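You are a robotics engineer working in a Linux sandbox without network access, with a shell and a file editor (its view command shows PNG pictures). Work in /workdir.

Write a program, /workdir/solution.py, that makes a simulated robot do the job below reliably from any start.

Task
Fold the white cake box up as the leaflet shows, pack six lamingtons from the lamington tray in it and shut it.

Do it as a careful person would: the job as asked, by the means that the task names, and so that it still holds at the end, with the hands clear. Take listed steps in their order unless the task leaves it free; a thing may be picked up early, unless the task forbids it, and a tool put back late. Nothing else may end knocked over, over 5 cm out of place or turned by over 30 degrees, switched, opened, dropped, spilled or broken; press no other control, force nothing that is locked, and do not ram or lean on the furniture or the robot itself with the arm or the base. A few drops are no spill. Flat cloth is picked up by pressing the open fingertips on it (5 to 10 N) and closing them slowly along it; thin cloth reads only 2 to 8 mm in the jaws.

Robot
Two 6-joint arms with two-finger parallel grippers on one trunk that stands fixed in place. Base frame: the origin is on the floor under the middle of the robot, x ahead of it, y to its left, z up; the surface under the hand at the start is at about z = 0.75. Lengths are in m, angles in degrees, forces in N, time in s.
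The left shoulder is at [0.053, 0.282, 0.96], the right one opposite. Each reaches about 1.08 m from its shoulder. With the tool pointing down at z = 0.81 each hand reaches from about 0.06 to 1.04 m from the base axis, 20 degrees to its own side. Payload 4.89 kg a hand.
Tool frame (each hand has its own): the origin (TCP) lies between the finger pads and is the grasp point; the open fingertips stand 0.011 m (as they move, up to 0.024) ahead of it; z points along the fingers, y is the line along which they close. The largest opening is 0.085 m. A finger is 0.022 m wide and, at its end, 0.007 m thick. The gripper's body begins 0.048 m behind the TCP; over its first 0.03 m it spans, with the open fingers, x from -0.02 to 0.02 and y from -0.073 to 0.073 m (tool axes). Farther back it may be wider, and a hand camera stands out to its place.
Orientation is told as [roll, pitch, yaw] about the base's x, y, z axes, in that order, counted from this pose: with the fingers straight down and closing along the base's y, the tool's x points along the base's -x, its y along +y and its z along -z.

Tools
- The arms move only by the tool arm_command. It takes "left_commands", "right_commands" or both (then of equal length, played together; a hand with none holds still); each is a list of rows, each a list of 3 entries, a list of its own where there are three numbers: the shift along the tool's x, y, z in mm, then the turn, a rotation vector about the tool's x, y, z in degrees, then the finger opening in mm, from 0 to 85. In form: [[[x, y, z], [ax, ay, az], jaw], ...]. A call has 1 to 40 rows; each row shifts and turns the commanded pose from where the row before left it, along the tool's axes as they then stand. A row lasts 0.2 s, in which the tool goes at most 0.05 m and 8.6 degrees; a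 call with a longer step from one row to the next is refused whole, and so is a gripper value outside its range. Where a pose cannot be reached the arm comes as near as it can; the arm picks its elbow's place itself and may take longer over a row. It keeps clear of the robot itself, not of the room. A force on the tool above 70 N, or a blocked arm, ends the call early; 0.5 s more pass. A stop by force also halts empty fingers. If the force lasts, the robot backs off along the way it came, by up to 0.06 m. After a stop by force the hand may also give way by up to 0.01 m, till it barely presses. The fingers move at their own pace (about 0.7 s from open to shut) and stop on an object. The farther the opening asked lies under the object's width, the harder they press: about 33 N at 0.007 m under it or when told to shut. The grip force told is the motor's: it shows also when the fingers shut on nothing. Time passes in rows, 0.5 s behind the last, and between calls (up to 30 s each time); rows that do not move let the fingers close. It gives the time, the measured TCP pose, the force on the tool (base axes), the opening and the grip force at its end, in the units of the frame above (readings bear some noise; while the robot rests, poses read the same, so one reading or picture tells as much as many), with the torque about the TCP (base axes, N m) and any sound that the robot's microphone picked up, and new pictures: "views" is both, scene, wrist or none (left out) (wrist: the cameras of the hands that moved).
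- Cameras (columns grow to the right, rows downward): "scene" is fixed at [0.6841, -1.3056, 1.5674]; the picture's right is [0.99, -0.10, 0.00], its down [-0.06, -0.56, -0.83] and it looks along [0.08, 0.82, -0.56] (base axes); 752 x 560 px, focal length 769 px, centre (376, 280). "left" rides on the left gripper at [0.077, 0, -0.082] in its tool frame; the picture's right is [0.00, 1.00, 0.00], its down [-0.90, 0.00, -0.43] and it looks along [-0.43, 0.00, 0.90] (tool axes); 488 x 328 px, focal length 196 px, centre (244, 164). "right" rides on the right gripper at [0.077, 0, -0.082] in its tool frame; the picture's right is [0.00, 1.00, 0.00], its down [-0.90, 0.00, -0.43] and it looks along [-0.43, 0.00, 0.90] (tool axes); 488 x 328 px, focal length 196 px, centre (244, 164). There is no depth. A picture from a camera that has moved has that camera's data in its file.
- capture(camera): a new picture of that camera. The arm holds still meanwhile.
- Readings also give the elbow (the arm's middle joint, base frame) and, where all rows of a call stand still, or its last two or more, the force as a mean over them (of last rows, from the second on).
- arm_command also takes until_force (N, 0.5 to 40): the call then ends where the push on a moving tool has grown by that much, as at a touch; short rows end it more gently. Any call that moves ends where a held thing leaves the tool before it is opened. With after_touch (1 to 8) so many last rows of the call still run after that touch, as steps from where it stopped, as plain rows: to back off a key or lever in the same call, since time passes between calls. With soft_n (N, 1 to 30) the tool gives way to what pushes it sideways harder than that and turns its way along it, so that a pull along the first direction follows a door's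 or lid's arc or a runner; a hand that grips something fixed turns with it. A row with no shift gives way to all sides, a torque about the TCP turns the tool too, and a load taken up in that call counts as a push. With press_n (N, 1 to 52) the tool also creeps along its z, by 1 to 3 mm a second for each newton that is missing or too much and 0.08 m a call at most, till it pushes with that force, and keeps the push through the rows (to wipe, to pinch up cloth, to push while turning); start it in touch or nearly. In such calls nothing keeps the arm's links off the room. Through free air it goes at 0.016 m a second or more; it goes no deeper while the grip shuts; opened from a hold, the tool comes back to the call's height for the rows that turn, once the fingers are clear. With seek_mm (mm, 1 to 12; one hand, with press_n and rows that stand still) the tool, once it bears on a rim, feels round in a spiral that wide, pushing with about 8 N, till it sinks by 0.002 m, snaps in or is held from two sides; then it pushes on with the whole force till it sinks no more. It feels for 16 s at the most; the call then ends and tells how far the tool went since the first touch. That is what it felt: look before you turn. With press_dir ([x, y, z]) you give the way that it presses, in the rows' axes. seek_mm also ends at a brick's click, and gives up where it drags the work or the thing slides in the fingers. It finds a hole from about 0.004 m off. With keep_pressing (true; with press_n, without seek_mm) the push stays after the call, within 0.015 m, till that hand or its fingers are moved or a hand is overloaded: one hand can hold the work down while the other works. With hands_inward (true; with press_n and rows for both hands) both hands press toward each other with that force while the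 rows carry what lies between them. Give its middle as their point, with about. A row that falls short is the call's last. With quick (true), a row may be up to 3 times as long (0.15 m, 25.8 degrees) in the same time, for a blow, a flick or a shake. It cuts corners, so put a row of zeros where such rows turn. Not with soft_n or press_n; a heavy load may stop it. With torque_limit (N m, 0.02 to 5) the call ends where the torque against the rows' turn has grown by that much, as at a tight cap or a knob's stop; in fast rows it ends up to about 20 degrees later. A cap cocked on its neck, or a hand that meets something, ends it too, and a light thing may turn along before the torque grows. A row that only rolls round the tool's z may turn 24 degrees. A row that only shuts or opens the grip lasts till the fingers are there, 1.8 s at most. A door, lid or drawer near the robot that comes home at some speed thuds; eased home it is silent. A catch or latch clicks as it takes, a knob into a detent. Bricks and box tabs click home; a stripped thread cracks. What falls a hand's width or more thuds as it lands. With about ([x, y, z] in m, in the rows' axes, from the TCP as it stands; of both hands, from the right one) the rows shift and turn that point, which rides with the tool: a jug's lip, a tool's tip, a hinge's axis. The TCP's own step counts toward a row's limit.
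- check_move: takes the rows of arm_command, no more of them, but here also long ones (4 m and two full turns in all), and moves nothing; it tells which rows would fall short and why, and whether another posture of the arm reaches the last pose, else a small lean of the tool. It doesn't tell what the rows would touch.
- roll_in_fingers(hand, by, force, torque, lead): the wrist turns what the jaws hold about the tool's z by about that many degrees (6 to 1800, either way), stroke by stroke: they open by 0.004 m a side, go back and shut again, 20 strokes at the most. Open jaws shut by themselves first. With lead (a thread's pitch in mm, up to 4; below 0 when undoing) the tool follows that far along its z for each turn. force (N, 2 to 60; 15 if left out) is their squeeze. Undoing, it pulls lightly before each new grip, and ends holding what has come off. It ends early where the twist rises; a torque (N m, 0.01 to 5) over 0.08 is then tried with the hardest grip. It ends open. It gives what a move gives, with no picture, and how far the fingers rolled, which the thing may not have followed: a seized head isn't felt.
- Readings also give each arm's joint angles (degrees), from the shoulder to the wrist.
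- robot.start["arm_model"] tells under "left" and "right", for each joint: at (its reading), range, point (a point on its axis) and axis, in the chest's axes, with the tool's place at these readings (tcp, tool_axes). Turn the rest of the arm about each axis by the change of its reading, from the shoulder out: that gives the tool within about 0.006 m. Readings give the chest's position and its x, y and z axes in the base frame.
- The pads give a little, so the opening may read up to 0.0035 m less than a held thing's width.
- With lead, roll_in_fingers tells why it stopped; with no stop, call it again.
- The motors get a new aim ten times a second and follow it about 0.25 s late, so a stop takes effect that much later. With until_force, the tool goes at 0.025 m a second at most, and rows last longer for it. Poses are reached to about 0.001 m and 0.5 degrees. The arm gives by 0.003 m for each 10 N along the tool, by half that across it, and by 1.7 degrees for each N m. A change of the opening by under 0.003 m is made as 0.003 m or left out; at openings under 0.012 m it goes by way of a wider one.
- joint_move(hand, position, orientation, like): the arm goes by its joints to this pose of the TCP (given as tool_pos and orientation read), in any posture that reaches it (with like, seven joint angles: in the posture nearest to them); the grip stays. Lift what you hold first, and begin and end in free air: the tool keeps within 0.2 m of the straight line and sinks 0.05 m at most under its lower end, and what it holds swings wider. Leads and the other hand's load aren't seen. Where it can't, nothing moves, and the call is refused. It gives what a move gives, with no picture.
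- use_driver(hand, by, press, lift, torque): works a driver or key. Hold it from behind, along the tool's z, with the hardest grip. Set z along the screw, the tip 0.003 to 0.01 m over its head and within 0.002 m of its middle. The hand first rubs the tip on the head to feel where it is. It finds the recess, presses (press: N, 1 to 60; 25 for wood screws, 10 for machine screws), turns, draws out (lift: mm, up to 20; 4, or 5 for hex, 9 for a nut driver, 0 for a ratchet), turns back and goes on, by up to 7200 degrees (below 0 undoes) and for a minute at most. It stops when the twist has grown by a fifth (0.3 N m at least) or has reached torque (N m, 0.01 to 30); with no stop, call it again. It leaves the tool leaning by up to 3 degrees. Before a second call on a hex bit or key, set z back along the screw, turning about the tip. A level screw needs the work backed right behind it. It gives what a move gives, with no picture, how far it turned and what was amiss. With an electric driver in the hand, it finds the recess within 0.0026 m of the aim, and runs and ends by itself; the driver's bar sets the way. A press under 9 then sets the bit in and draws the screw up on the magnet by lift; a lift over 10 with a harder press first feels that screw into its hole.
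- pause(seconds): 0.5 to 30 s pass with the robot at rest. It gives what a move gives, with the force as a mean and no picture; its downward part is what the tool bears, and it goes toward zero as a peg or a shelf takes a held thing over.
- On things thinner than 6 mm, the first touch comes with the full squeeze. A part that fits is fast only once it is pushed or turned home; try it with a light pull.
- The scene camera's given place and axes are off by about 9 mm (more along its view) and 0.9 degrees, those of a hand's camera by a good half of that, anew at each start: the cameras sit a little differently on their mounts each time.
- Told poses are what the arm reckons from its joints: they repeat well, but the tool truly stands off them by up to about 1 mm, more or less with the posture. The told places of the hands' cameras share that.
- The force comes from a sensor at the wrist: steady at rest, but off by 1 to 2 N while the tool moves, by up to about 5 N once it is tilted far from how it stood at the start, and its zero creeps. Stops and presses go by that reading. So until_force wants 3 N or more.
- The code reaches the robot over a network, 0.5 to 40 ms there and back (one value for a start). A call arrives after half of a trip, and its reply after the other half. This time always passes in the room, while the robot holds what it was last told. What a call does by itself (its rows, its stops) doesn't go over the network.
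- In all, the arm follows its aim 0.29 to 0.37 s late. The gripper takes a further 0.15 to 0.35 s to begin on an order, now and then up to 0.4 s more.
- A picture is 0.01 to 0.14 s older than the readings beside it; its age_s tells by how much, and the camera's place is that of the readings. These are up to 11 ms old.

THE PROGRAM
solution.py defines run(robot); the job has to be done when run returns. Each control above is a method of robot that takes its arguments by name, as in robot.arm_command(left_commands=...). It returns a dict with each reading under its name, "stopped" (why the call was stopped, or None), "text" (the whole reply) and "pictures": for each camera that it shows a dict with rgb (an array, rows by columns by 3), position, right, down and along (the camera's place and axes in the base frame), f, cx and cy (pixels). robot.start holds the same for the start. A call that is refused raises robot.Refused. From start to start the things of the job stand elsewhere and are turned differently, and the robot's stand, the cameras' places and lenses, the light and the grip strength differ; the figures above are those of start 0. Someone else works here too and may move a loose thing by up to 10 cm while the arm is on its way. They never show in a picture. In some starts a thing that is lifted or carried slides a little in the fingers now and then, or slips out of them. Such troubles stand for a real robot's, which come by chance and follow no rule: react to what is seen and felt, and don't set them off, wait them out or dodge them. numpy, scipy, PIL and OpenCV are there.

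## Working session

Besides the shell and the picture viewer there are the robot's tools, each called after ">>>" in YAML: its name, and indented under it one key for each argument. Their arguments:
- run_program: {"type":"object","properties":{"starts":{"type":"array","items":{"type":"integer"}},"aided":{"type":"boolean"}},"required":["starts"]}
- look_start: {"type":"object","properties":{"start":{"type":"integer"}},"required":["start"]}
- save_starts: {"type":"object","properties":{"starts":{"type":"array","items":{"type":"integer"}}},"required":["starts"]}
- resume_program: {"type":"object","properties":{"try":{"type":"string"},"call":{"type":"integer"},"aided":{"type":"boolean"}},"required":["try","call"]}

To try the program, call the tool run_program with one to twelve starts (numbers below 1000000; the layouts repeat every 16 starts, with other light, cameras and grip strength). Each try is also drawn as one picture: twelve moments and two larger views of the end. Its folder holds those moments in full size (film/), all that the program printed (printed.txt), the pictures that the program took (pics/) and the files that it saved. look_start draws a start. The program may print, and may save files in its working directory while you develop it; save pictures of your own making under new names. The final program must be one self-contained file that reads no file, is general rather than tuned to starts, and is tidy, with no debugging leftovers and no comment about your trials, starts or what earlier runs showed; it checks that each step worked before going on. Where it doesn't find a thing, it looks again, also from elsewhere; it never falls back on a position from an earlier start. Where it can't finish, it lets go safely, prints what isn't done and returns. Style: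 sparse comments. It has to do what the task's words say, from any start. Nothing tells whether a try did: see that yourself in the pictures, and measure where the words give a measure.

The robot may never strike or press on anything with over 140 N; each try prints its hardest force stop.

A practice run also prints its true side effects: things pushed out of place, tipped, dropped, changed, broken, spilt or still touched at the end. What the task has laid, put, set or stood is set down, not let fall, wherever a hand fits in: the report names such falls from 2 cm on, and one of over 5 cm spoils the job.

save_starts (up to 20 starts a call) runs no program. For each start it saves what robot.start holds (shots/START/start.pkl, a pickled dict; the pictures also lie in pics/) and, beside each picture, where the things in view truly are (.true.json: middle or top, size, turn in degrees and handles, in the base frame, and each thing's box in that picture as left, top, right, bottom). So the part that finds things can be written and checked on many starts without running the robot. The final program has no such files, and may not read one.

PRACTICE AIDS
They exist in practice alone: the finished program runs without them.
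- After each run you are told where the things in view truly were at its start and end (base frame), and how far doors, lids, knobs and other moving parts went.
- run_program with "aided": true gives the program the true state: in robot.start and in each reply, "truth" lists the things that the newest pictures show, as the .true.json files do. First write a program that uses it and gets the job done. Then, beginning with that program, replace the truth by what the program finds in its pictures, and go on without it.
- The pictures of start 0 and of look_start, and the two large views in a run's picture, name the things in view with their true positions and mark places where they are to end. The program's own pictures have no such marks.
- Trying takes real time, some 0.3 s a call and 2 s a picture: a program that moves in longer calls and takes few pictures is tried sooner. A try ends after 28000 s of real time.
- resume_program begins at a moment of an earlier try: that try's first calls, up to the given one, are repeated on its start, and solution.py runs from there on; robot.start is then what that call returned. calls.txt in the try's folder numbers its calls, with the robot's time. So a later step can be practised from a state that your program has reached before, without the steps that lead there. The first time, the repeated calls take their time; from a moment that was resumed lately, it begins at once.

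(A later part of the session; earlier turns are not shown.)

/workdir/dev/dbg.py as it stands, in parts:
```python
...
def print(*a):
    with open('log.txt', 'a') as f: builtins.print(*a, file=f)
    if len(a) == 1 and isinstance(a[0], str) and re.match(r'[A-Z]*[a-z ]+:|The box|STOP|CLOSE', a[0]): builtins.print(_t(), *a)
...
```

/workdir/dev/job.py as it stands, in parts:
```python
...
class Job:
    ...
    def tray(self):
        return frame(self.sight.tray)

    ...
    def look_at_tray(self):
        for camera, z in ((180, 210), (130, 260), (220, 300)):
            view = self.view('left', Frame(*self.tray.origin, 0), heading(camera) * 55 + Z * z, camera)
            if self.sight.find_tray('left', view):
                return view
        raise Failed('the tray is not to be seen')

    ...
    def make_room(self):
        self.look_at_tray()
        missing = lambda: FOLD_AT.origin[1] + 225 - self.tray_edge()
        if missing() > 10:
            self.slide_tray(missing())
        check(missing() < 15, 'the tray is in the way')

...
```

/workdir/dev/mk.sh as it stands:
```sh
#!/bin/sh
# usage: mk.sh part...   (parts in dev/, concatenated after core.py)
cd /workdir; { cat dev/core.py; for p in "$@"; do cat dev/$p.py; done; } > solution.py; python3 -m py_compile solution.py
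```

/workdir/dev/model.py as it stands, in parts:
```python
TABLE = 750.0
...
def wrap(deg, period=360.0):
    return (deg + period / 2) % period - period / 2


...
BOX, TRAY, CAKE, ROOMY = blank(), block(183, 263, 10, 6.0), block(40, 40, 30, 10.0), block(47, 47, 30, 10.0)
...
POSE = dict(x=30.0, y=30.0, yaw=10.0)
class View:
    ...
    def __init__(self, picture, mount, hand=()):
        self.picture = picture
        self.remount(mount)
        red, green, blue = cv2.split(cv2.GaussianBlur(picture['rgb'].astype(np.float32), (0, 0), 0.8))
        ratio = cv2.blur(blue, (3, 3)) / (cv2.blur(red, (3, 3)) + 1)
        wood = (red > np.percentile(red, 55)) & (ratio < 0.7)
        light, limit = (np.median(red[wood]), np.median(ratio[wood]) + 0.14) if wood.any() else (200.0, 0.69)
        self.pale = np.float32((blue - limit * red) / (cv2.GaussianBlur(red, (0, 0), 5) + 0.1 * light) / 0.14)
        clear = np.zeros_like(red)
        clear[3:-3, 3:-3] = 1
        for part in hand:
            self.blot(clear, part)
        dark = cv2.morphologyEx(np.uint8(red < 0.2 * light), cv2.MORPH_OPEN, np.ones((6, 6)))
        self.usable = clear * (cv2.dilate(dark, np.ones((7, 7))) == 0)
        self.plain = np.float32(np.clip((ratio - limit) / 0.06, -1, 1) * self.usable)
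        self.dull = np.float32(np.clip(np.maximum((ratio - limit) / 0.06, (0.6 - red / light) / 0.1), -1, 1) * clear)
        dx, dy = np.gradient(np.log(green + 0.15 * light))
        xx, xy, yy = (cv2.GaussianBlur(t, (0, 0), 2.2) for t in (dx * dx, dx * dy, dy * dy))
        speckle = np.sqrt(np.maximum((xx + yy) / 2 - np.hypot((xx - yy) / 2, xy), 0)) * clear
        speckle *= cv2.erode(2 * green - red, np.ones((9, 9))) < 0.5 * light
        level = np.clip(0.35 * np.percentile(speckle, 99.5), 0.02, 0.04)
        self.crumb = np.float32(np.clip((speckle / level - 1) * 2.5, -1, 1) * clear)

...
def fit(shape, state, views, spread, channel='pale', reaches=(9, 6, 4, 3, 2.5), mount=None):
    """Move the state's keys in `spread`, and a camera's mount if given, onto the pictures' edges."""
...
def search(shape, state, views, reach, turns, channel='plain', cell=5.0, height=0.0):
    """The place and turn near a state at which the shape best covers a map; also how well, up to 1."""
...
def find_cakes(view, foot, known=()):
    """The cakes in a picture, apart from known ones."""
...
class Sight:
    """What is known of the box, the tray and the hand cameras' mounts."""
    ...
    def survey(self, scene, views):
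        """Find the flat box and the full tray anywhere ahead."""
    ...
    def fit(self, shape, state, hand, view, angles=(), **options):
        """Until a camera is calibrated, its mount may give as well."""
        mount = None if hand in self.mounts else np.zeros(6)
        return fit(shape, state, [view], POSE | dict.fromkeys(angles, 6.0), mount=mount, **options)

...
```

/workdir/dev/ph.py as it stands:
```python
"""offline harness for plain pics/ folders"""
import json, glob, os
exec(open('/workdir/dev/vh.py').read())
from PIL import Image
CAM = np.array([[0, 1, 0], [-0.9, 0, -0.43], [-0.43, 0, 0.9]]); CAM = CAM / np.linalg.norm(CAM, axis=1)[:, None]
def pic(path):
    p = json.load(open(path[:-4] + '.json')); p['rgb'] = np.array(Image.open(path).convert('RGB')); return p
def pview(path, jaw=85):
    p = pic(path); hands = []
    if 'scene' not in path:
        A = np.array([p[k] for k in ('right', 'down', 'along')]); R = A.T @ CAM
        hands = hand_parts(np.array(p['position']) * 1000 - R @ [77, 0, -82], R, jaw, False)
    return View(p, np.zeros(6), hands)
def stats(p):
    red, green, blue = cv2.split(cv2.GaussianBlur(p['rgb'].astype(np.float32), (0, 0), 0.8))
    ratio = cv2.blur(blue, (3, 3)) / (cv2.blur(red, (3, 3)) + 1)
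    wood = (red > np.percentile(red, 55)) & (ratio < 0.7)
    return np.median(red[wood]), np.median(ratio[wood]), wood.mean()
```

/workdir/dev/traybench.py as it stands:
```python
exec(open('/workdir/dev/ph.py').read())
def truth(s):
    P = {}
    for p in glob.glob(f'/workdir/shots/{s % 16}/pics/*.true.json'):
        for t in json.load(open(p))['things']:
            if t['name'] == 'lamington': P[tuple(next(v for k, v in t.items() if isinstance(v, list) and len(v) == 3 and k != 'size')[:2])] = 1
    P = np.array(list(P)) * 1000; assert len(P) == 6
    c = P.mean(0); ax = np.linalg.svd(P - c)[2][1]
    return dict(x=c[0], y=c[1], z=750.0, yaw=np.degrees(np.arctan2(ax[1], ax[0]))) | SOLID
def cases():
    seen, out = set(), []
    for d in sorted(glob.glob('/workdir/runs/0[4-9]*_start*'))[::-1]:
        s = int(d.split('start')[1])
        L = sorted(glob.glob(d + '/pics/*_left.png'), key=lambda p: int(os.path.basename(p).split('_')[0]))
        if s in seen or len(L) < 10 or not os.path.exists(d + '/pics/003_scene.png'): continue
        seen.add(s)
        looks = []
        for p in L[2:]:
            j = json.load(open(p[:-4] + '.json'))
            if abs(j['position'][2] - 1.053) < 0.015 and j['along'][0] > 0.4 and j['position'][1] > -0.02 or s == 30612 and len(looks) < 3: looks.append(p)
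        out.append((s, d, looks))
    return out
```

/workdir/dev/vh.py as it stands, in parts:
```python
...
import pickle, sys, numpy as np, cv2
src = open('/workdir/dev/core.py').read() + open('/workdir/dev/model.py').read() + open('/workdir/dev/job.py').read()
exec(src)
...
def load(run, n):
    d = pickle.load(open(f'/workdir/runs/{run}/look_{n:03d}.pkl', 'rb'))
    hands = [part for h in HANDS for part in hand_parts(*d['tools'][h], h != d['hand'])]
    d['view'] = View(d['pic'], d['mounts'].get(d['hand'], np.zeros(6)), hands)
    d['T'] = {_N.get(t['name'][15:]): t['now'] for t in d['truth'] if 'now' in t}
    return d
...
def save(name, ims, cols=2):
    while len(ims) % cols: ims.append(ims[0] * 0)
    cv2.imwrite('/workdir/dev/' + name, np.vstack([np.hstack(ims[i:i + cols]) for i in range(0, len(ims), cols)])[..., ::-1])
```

```bash
cd /workdir; cp dev/model.py dev/model_070.py; cp dev/job.py dev/job_070.py; python3 - <<'E'
p='dev/model.py'
s=open(p).read()
old="        self.dull = np.float32(np.clip(np.maximum((ratio - limit) / 0.06, (0.6 - red / light) / 0.1), -1, 1) * clear)\n"
new="""        # Overexposed wood looks as colourless as the tray.
        grey = np.minimum((ratio - limit) / 0.06, (248 - red) / 6)
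        self.dull = np.float32(np.clip(np.maximum(grey, (0.7 - red / light) / 0.1), -1, 1) * clear)
"""
assert s.count(old)==1
open(p,'w').write(s.replace(old,new))
p='dev/job.py'
s=open(p).read()
old="""        for camera, z in ((180, 210), (130, 260), (220, 300)):
            view"""
new="""        for camera, z in ((180, 210), (130, 260), (220, 300)):
            camera -= 15 * (self.retries % 3)
            view"""
assert s.count(old)==1
open(p,'w').write(s.replace(old,new))
E
cat > /tmp/c.py <<'E'
exec(open('/workdir/dev/traybench.py').read())
import multiprocessing as mp
cv2.setNumThreads(1)
def one(c):
    s, d, looks = c; T = truth(s); S = Sight(None)
    views = [pview(d + '/pics/001_left.png'), pview(d + '/pics/002_right.png')]; scene = pview(d + '/pics/003_scene.png')
    ok = S.survey(scene, views)
    sb = search(BOX, S.box, views + [scene], 10, np.array([0.0]))[1]
    st = search(TRAY, S.tray, views + [scene], 10, np.array([0.0]), 'dull')[1]
    e = np.hypot(S.tray['x'] - T['x'], S.tray['y'] - T['y']), abs(wrap(S.tray['yaw'] - T['yaw'], 180))
    rows = []
    for p in looks:
        v = pview(p); at = dict(x=v.eye[0] + 132, y=v.eye[1]) if s != 30612 else {}
        guess, score = search(TRAY, T | at, [v], 130, np.arange(-90, 90, 3.0), 'dull')
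        b = fit(TRAY, guess, [v], POSE, channel='dull', mount=np.zeros(6))
        rows.append((s, score, b.share, abs(b.state['x'] - T['x']), abs(wrap(b.state['yaw'] - T['yaw'], 180))))
    return (s, ok, sb, st, *e), rows
with mp.Pool(2) as pool: R = pool.map(one, cases())
A = np.array([r[0] for r in R], float); B = np.array([x for r in R for x in r[1]])
np.set_printoptions(precision=2)
print('survey ok', A[:, 1].sum(), len(A), 'box score low', np.sort(A[:, 2])[:4], 'tray score low', np.sort(A[:, 3])[:4], 'err', np.sort(A[:, 4])[-3:], np.sort(A[:, 5])[-3:])
print(len(B), 'score', np.sort(B[:, 1])[:6], 'share', np.sort(B[:, 2])[:6], 'dx', np.sort(B[:, 3])[-4:], 'yaw', np.sort(B[:, 4])[-4:])
print(B[np.argsort(B[:, 1])[:4]])
E
time python3 /tmp/c.py; grep -n capture runs/071_start41813/calls.txt | sed -n 18,40p | cut -d: -f2 | tr '\n' ';'
```

```text
59 94.5 s capture;77 151.8 s capture;81 160.0 s capture;85 167.8 s capture;100 209.4 s capture;103 216.3 s capture;107 223.8 s capture;122 260.2 s capture;125 265.6 s capture;129 272.8 s capture;139 294.0 s capture;143 301.3 s capture;153 328.2 s capture;157 336.0 s capture;161 345.2 s capture;200 413.2 s capture;203 418.9 s capture;206 422.6 s capture;214 436.1 s capture;217 440.7 s capture;221 449.1 s capture;239 502.0 s capture;248 523.1 s capture;multiprocessing.pool.RemoteTraceback: 
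"""
Traceback (most recent call last):
  File "/tmp/c.py", line 9, in one
    st = search(TRAY, S.tray, views + [scene], 10, np.array([0.0]), 'dull')[1]
         ~~~~~~^^^^^^^^^^^^^^^^^^^^^^^^^^^^^^^^^^^^^^^^^^^^^^^^^^^^^^^^^^^^
  File "<string>", line 459, in search
TypeError: 'NoneType' object is not subscriptable
"""

The above exception was the direct cause of the following exception:

Traceback (most recent call last):
  File "/tmp/c.py", line 18, in <module>
    with mp.Pool(2) as pool: R = pool.map(one, cases())
                                 ~~~~~~~~^^^^^^^^^^^^^^
TypeError: 'NoneType' object is not subscriptable

real	0m32.345s
user	0m59.946s
sys	0m0.490s
```

```bash
cd /workdir; python3 - <<'E'
s=open('/tmp/c.py').read()
s=s.replace("    st = search","    if S.tray is None:\n        print('no survey', s, d, sb, sum(len(find_cakes(v, TABLE + 4)) for v in views), len(glob.glob(d + '/pics/*scene.png'))); S.tray = T\n    st = search")
open('/tmp/c.py','w').write(s)
E
time python3 /tmp/c.py; sed -n '/^153 /,/^166 /p' runs/071_start41813/calls.txt | tr '\n' ';'; echo; sed -n '/^125 /,/^153 /p' runs/071_start41813/calls.txt | tr '\n' ';'
```

```text
no survey 8 /workdir/runs/054_start8 0.3344463109970093 4 3
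survey ok 53.0 54 box score low [0.33 0.41 0.43 0.47] tray score low [0.35 0.45 0.49 0.51] err [22.12 29.8  33.43] [3.63 3.89 5.4 ]
474 score [0.2  0.25 0.25 0.25 0.26 0.27] share [0.2  0.23 0.26 0.26 0.27 0.27] dx [115.4  120.93 122.04 124.14] yaw [69.27 89.41 89.63 89.96]
[[  43.      0.2     0.2    26.41   61.96]
 [1010.      0.25    0.46  101.71   69.27]
 [  39.      0.25    0.44   52.02   89.96]
 [  32.      0.25    0.4    63.04    0.44]]
153 328.2 s capture;154 330.0 s arm_command;155 333.6 s arm_command;156 336.0 s arm_command;157 336.0 s capture;158 339.9 s arm_command;159 343.4 s arm_command;160 345.2 s arm_command;161 345.2 s capture;162 347.0 s arm_command;163 349.3 s arm_command;164 354.1 s arm_command;165 355.4 s arm_command;166 356.4 s arm_command;
125 265.6 s capture;126 268.1 s arm_command;127 271.0 s arm_command;128 272.8 s arm_command;129 272.8 s capture;130 274.2 s arm_command;131 278.7 s arm_command;132 282.0 s arm_command;133 282.9 s arm_command;134 284.1 s arm_command;135 285.6 s arm_command;136 287.0 s arm_command;137 291.5 s arm_command;138 294.0 s arm_command;139 294.0 s capture;140 296.6 s arm_command;141 299.4 s arm_command;142 301.3 s arm_command;143 301.3 s capture;144 302.7 s arm_command;145 306.4 s arm_command;146 310.3 s arm_command;147 312.0 s arm_command;148 313.2 s arm_command;149 321.9 s arm_command;150 322.9 s arm_command;151 324.8 s arm_command;152 328.2 s arm_command;153 328.2 s capture;
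real	0m32.164s
user	1m0.829s
sys	0m0.394s
```

```bash
cd /workdir; python3 - <<'E'
s=open('/tmp/c.py').read()
s=s.replace("        guess, score = search(TRAY, T | at","        if s != 30612 and (abs(v.eye[0] + 132 - T['x']) > 25 or v.eye[1] < T['y'] - 30): continue\n        guess, score = search(TRAY, T | at")
open('/tmp/c.py','w').write(s)
E
python3 /tmp/c.py; python3 - <<'E'
import glob, os, json
from PIL import Image, ImageDraw
d='runs/071_start41813/pics'
P=sorted(glob.glob(d+'/*_left.png'),key=lambda p:int(os.path.basename(p).split('_')[0]))
print([(os.path.basename(p)[:3], json.load(open(p[:-4]+'.json'))['position']) for p in P[2:16]])
P=[p for p in P if 120<int(os.path.basename(p)[:3])<185][:4]
W=Image.new('RGB',(732*2,492*2),'white')
for i,p in enumerate(P):
    im=Image.open(p).convert('RGB').resize((732,492)); ImageDraw.Draw(im).text((5,5),os.path.basename(p),fill='red')
    W.paste(im,(732*(i%2),492*(i//2)))
W.save('/tmp/t.png')
E
```

```text
no survey 8 /workdir/runs/054_start8 0.3344463109970093 4 3
survey ok 53.0 54 box score low [0.33 0.41 0.43 0.47] tray score low [0.35 0.45 0.49 0.51] err [22.12 29.8  33.43] [3.63 3.89 5.4 ]
448 score [0.3  0.47 0.52 0.53 0.53 0.54] share [0.46 0.76 0.77 0.77 0.78 0.78] dx [13.97 14.43 15.16 56.35] yaw [ 2.68  3.    3.02 63.96]
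[[   38.       0.3      0.46    56.35    63.96]
 [30612.       0.47     0.97     5.52     0.21]
 [30612.       0.52     0.89     6.34     0.3 ]
 [30612.       0.53     0.9      6.24     0.18]]
[('006', [0.6098, 0.072, 1.0523]), ('018', [0.6071, 0.1836, 1.0521]), ('056', [0.5906, -0.0162, 1.044]), ('058', [0.6677, -0.039, 1.0925]), ('061', [0.6087, -0.2233, 1.0617]), ('063', [0.5696, -0.2266, 1.0416]), ('156', [0.6151, -0.0668, 1.0217]), ('160', [0.6151, -0.0663, 1.0218]), ('171', [0.581, -0.0652, 1.022]), ('176', [0.5812, -0.0643, 1.022]), ('187', [0.5801, -0.0658, 1.0219]), ('191', [0.6158, -0.0479, 1.0211]), ('196', [0.6158, -0.0478, 1.0213]), ('238', [0.6168, -0.1283, 1.0209])]
```

View /tmp/t.png

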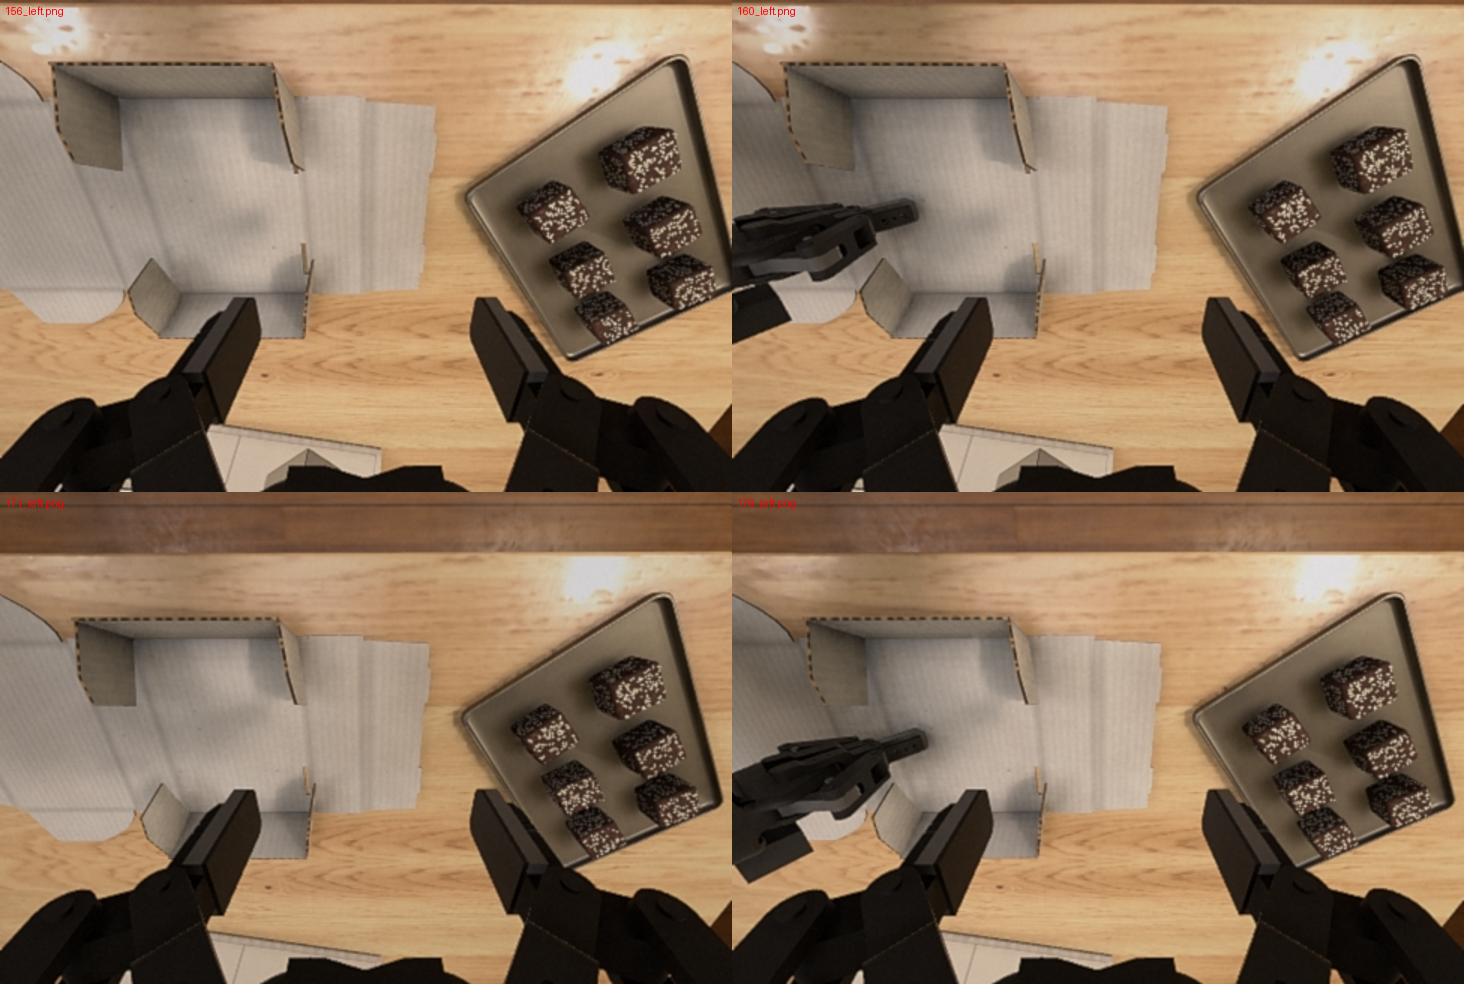

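```bash
cd /workdir; sed -i 's/FOLD_AT.origin\[1\] + 225 - self.tray_edge()/FOLD_AT.origin[1] + 240 - self.tray_edge()/' dev/job.py; grep -n "+ 240" dev/job.py
```

```text
134:        missing = lambda: FOLD_AT.origin[1] + 240 - self.tray_edge()
```

>>> save_starts:
  starts: [100,101,102,103,104,105,106,107,108,109,110,111,112,113,114,115,116,117,118,119]

```text
shots/100: start.pkl, pics/000_scene.true.json, pics/000_right.true.json, pics/000_left.true.json
shots/101: start.pkl, pics/000_scene.true.json, pics/000_right.true.json, pics/000_left.true.json
shots/102: start.pkl, pics/000_scene.true.json, pics/000_right.true.json, pics/000_left.true.json
shots/103: start.pkl, pics/000_scene.true.json, pics/000_right.true.json, pics/000_left.true.json
shots/104: start.pkl, pics/000_scene.true.json, pics/000_right.true.json, pics/000_left.true.json
shots/105: start.pkl, pics/000_scene.true.json, pics/000_right.true.json, pics/000_left.true.json
shots/106: start.pkl, pics/000_scene.true.json, pics/000_right.true.json, pics/000_left.true.json
shots/107: start.pkl, pics/000_scene.true.json, pics/000_right.true.json, pics/000_left.true.json
shots/108: start.pkl, pics/000_scene.true.json, pics/000_right.true.json, pics/000_left.true.json
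shots/109: start.pkl, pics/000_scene.true.json, pics/000_right.true.json, pics/000_left.true.json
shots/110: start.pkl, pics/000_scene.true.json, pics/000_right.true.json, pics/000_left.true.json
shots/111: start.pkl, pics/000_scene.true.json, pics/000_right.true.json, pics/000_left.true.json
shots/112: start.pkl, pics/000_scene.true.json, pics/000_right.true.json, pics/000_left.true.json
shots/113: start.pkl, pics/000_scene.true.json, pics/000_right.true.json, pics/000_left.true.json
shots/114: start.pkl, pics/000_scene.true.json, pics/000_right.true.json, pics/000_left.true.json
shots/115: start.pkl, pics/000_scene.true.json, pics/000_right.true.json, pics/000_left.true.json
shots/116: start.pkl, pics/000_scene.true.json, pics/000_right.true.json, pics/000_left.true.json
shots/117: start.pkl, pics/000_scene.true.json, pics/000_right.true.json, pics/000_left.true.json
shots/118: start.pkl, pics/000_scene.true.json, pics/000_right.true.json, pics/000_left.true.json
shots/119: start.pkl, pics/000_scene.true.json, pics/000_right.true.json, pics/000_left.true.json
```

>>> save_starts:
  starts: [120,121,122,123,124,125,126,127,128,129,130,131,132,133,134,135,136,137,138,139]

```text
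shots/120: start.pkl, pics/000_scene.true.json, pics/000_right.true.json, pics/000_left.true.json
shots/121: start.pkl, pics/000_scene.true.json, pics/000_right.true.json, pics/000_left.true.json
shots/122: start.pkl, pics/000_scene.true.json, pics/000_right.true.json, pics/000_left.true.json
shots/123: start.pkl, pics/000_scene.true.json, pics/000_right.true.json, pics/000_left.true.json
shots/124: start.pkl, pics/000_scene.true.json, pics/000_right.true.json, pics/000_left.true.json
shots/125: start.pkl, pics/000_scene.true.json, pics/000_right.true.json, pics/000_left.true.json
shots/126: start.pkl, pics/000_scene.true.json, pics/000_right.true.json, pics/000_left.true.json
shots/127: start.pkl, pics/000_scene.true.json, pics/000_right.true.json, pics/000_left.true.json
shots/128: start.pkl, pics/000_scene.true.json, pics/000_right.true.json, pics/000_left.true.json
shots/129: start.pkl, pics/000_scene.true.json, pics/000_right.true.json, pics/000_left.true.json
shots/130: start.pkl, pics/000_scene.true.json, pics/000_right.true.json, pics/000_left.true.json
shots/131: start.pkl, pics/000_scene.true.json, pics/000_right.true.json, pics/000_left.true.json
shots/132: start.pkl, pics/000_scene.true.json, pics/000_right.true.json, pics/000_left.true.json
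shots/133: start.pkl, pics/000_scene.true.json, pics/000_right.true.json, pics/000_left.true.json
shots/134: start.pkl, pics/000_scene.true.json, pics/000_right.true.json, pics/000_left.true.json
shots/135: start.pkl, pics/000_scene.true.json, pics/000_right.true.json, pics/000_left.true.json
shots/136: start.pkl, pics/000_scene.true.json, pics/000_right.true.json, pics/000_left.true.json
shots/137: start.pkl, pics/000_scene.true.json, pics/000_right.true.json, pics/000_left.true.json
shots/138: start.pkl, pics/000_scene.true.json, pics/000_right.true.json, pics/000_left.true.json
shots/139: start.pkl, pics/000_scene.true.json, pics/000_right.true.json, pics/000_left.true.json
```

>>> save_starts:
  starts: [140,141,142,143,144,145,146,147,148,149,150,151,152,153,154,155,156,157,158,159]

```text
shots/140: start.pkl, pics/000_scene.true.json, pics/000_right.true.json, pics/000_left.true.json
shots/141: start.pkl, pics/000_scene.true.json, pics/000_right.true.json, pics/000_left.true.json
shots/142: start.pkl, pics/000_scene.true.json, pics/000_right.true.json, pics/000_left.true.json
shots/143: start.pkl, pics/000_scene.true.json, pics/000_right.true.json, pics/000_left.true.json
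shots/144: start.pkl, pics/000_scene.true.json, pics/000_right.true.json, pics/000_left.true.json
shots/145: start.pkl, pics/000_scene.true.json, pics/000_right.true.json, pics/000_left.true.json
shots/146: start.pkl, pics/000_scene.true.json, pics/000_right.true.json, pics/000_left.true.json
shots/147: start.pkl, pics/000_scene.true.json, pics/000_right.true.json, pics/000_left.true.json
shots/148: start.pkl, pics/000_scene.true.json, pics/000_right.true.json, pics/000_left.true.json
shots/149: start.pkl, pics/000_scene.true.json, pics/000_right.true.json, pics/000_left.true.json
shots/150: start.pkl, pics/000_scene.true.json, pics/000_right.true.json, pics/000_left.true.json
shots/151: start.pkl, pics/000_scene.true.json, pics/000_right.true.json, pics/000_left.true.json
shots/152: start.pkl, pics/000_scene.true.json, pics/000_right.true.json, pics/000_left.true.json
shots/153: start.pkl, pics/000_scene.true.json, pics/000_right.true.json, pics/000_left.true.json
shots/154: start.pkl, pics/000_scene.true.json, pics/000_right.true.json, pics/000_left.true.json
shots/155: start.pkl, pics/000_scene.true.json, pics/000_right.true.json, pics/000_left.true.json
shots/156: start.pkl, pics/000_scene.true.json, pics/000_right.true.json, pics/000_left.true.json
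shots/157: start.pkl, pics/000_scene.true.json, pics/000_right.true.json, pics/000_left.true.json
shots/158: start.pkl, pics/000_scene.true.json, pics/000_right.true.json, pics/000_left.true.json
shots/159: start.pkl, pics/000_scene.true.json, pics/000_right.true.json, pics/000_left.true.json
```

```bash
cd /workdir; cat > /tmp/d.py <<'E'
exec(open('/workdir/dev/traybench.py').read())
import multiprocessing as mp
cv2.setNumThreads(1)
def light(path):
    rgb = pic(path)['rgb']; red = rgb[..., 0]; l, r, share = stats(pic(path))
    g = cv2.cvtColor(rgb, cv2.COLOR_RGB2GRAY).astype(np.float32)
    sharp = np.percentile(np.abs(cv2.Laplacian(cv2.GaussianBlur(g, (0, 0), 0.7), cv2.CV_32F)), 99.5) / l
    return l, r, share, (red > 250).mean(), (rgb[..., 2] > 245).mean(), sharp
def one(s):
    d = f'/workdir/shots/{s}/pics/000_'; T = truth(s); S = Sight(None)
    box = next(t for t in json.load(open(d + 'scene.true.json'))['things'] + json.load(open(d + 'right.true.json'))['things'] if t['name'] == 'white cake box')
    views = [pview(d + 'left.png'), pview(d + 'right.png')]; scene = pview(d + 'scene.png')
    ok = S.survey(scene, views)
    eb = np.hypot(S.box['x'] - box['centre'][0] * 1000, S.box['y'] - box['centre'][1] * 1000), abs(wrap(S.box['yaw'] - box['yaw'] + 90))
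    et = (np.hypot(S.tray['x'] - T['x'], S.tray['y'] - T['y']), abs(wrap(S.tray['yaw'] - T['yaw'], 180))) if ok else (0, 0)
    return s, ok, *eb, *et, *light(d + 'left.png'), *light(d + 'right.png')
with mp.Pool(2) as pool: A = np.array(pool.map(one, range(100, 160)), float)
np.set_printoptions(precision=2)
print('survey failed', A[A[:, 1] == 0, 0], 'err box', np.sort(A[A[:,1]==1, 2])[-3:], np.sort(A[A[:,1]==1, 3])[-3:], 'tray', np.sort(A[:, 4])[-3:], np.sort(A[:, 5])[-3:])
for h, o in (('left', 6), ('right', 12)):
    for k, n in enumerate(('light', 'ratio', 'woodshare', 'redclip', 'blueclip', 'sharp')):
        i = np.argsort(A[:, o + k]); f = lambda js: ' '.join('%d:%.2f' % (A[j, 0], A[j, o + k]) for j in js)
        print(h, n, '| low', f(i[:3]), '| high', f(i[-3:]))
for r in ('071_start30612', '070_start48', '070_start40', '070_start47', '070_start46'):
    print(r, np.array(light(f'/workdir/runs/{r}/pics/000_left.png')), np.array(light(f'/workdir/runs/{r}/pics/000_right.png')))
E
python3 /tmp/d.py
```

```text
survey failed [] err box [28.28 28.64 47.8 ] [2. 3. 5.] tray [22.85 26.22 26.79] [3.63 3.74 3.89]
left light | low 104:130.09 158:138.70 103:146.07 | high 124:246.57 121:249.95 146:251.61
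left ratio | low 148:0.49 142:0.49 120:0.49 | high 103:0.61 117:0.63 144:0.63
left woodshare | low 117:0.26 121:0.28 145:0.29 | high 158:0.41 154:0.42 157:0.44
left redclip | low 101:0.00 104:0.00 105:0.00 | high 124:0.25 146:0.29 121:0.30
left blueclip | low 101:0.00 102:0.00 105:0.00 | high 145:0.04 124:0.04 110:0.05
left sharp | low 116:0.13 138:0.13 133:0.13 | high 148:0.44 142:0.46 128:0.46
right light | low 150:176.67 133:176.97 157:180.56 | high 146:253.22 149:253.49 114:253.68
right ratio | low 142:0.48 143:0.49 100:0.50 | high 144:0.62 153:0.64 128:0.65
right woodshare | low 145:0.25 153:0.26 128:0.26 | high 104:0.34 140:0.35 152:0.35
right redclip | low 100:0.00 102:0.00 110:0.00 | high 114:0.29 146:0.34 149:0.37
right blueclip | low 100:0.00 101:0.00 102:0.00 | high 137:0.00 107:0.00 103:0.00
right sharp | low 156:0.13 123:0.14 135:0.14 | high 122:0.36 139:0.37 152:0.40
071_start30612 [246.96   0.56   0.35   0.22   0.     0.32] [242.49   0.57   0.29   0.05   0.     0.22]
070_start48 [201.44   0.56   0.35   0.12   0.     0.27] [254.62   0.63   0.02   0.58   0.21   0.25]
070_start40 [143.4    0.53   0.35   0.     0.     0.28] [232.13   0.54   0.34   0.04   0.     0.27]
070_start47 [203.98   0.55   0.36   0.     0.     0.23] [221.5    0.58   0.31   0.     0.     0.28]
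070_start46 [229.08   0.58   0.39   0.06   0.     0.34] [216.53   0.61   0.32   0.     0.     0.14]
```

```bash
cd /workdir; sh dev/mk.sh model job; diff dev/solution_070.py solution.py
```

```text
355c355,357
<         self.dull = np.float32(np.clip(np.maximum((ratio - limit) / 0.06, (0.6 - red / light) / 0.1), -1, 1) * clear)
---
>         # Overexposed wood looks as colourless as the tray.
>         grey = np.minimum((ratio - limit) / 0.06, (248 - red) / 6)
>         self.dull = np.float32(np.clip(np.maximum(grey, (0.7 - red / light) / 0.1), -1, 1) * clear)
677a680
>             camera -= 15 * (self.retries % 3)
715c718
<         missing = lambda: FOLD_AT.origin[1] + 225 - self.tray_edge()
---
>         missing = lambda: FOLD_AT.origin[1] + 240 - self.tray_edge()
```

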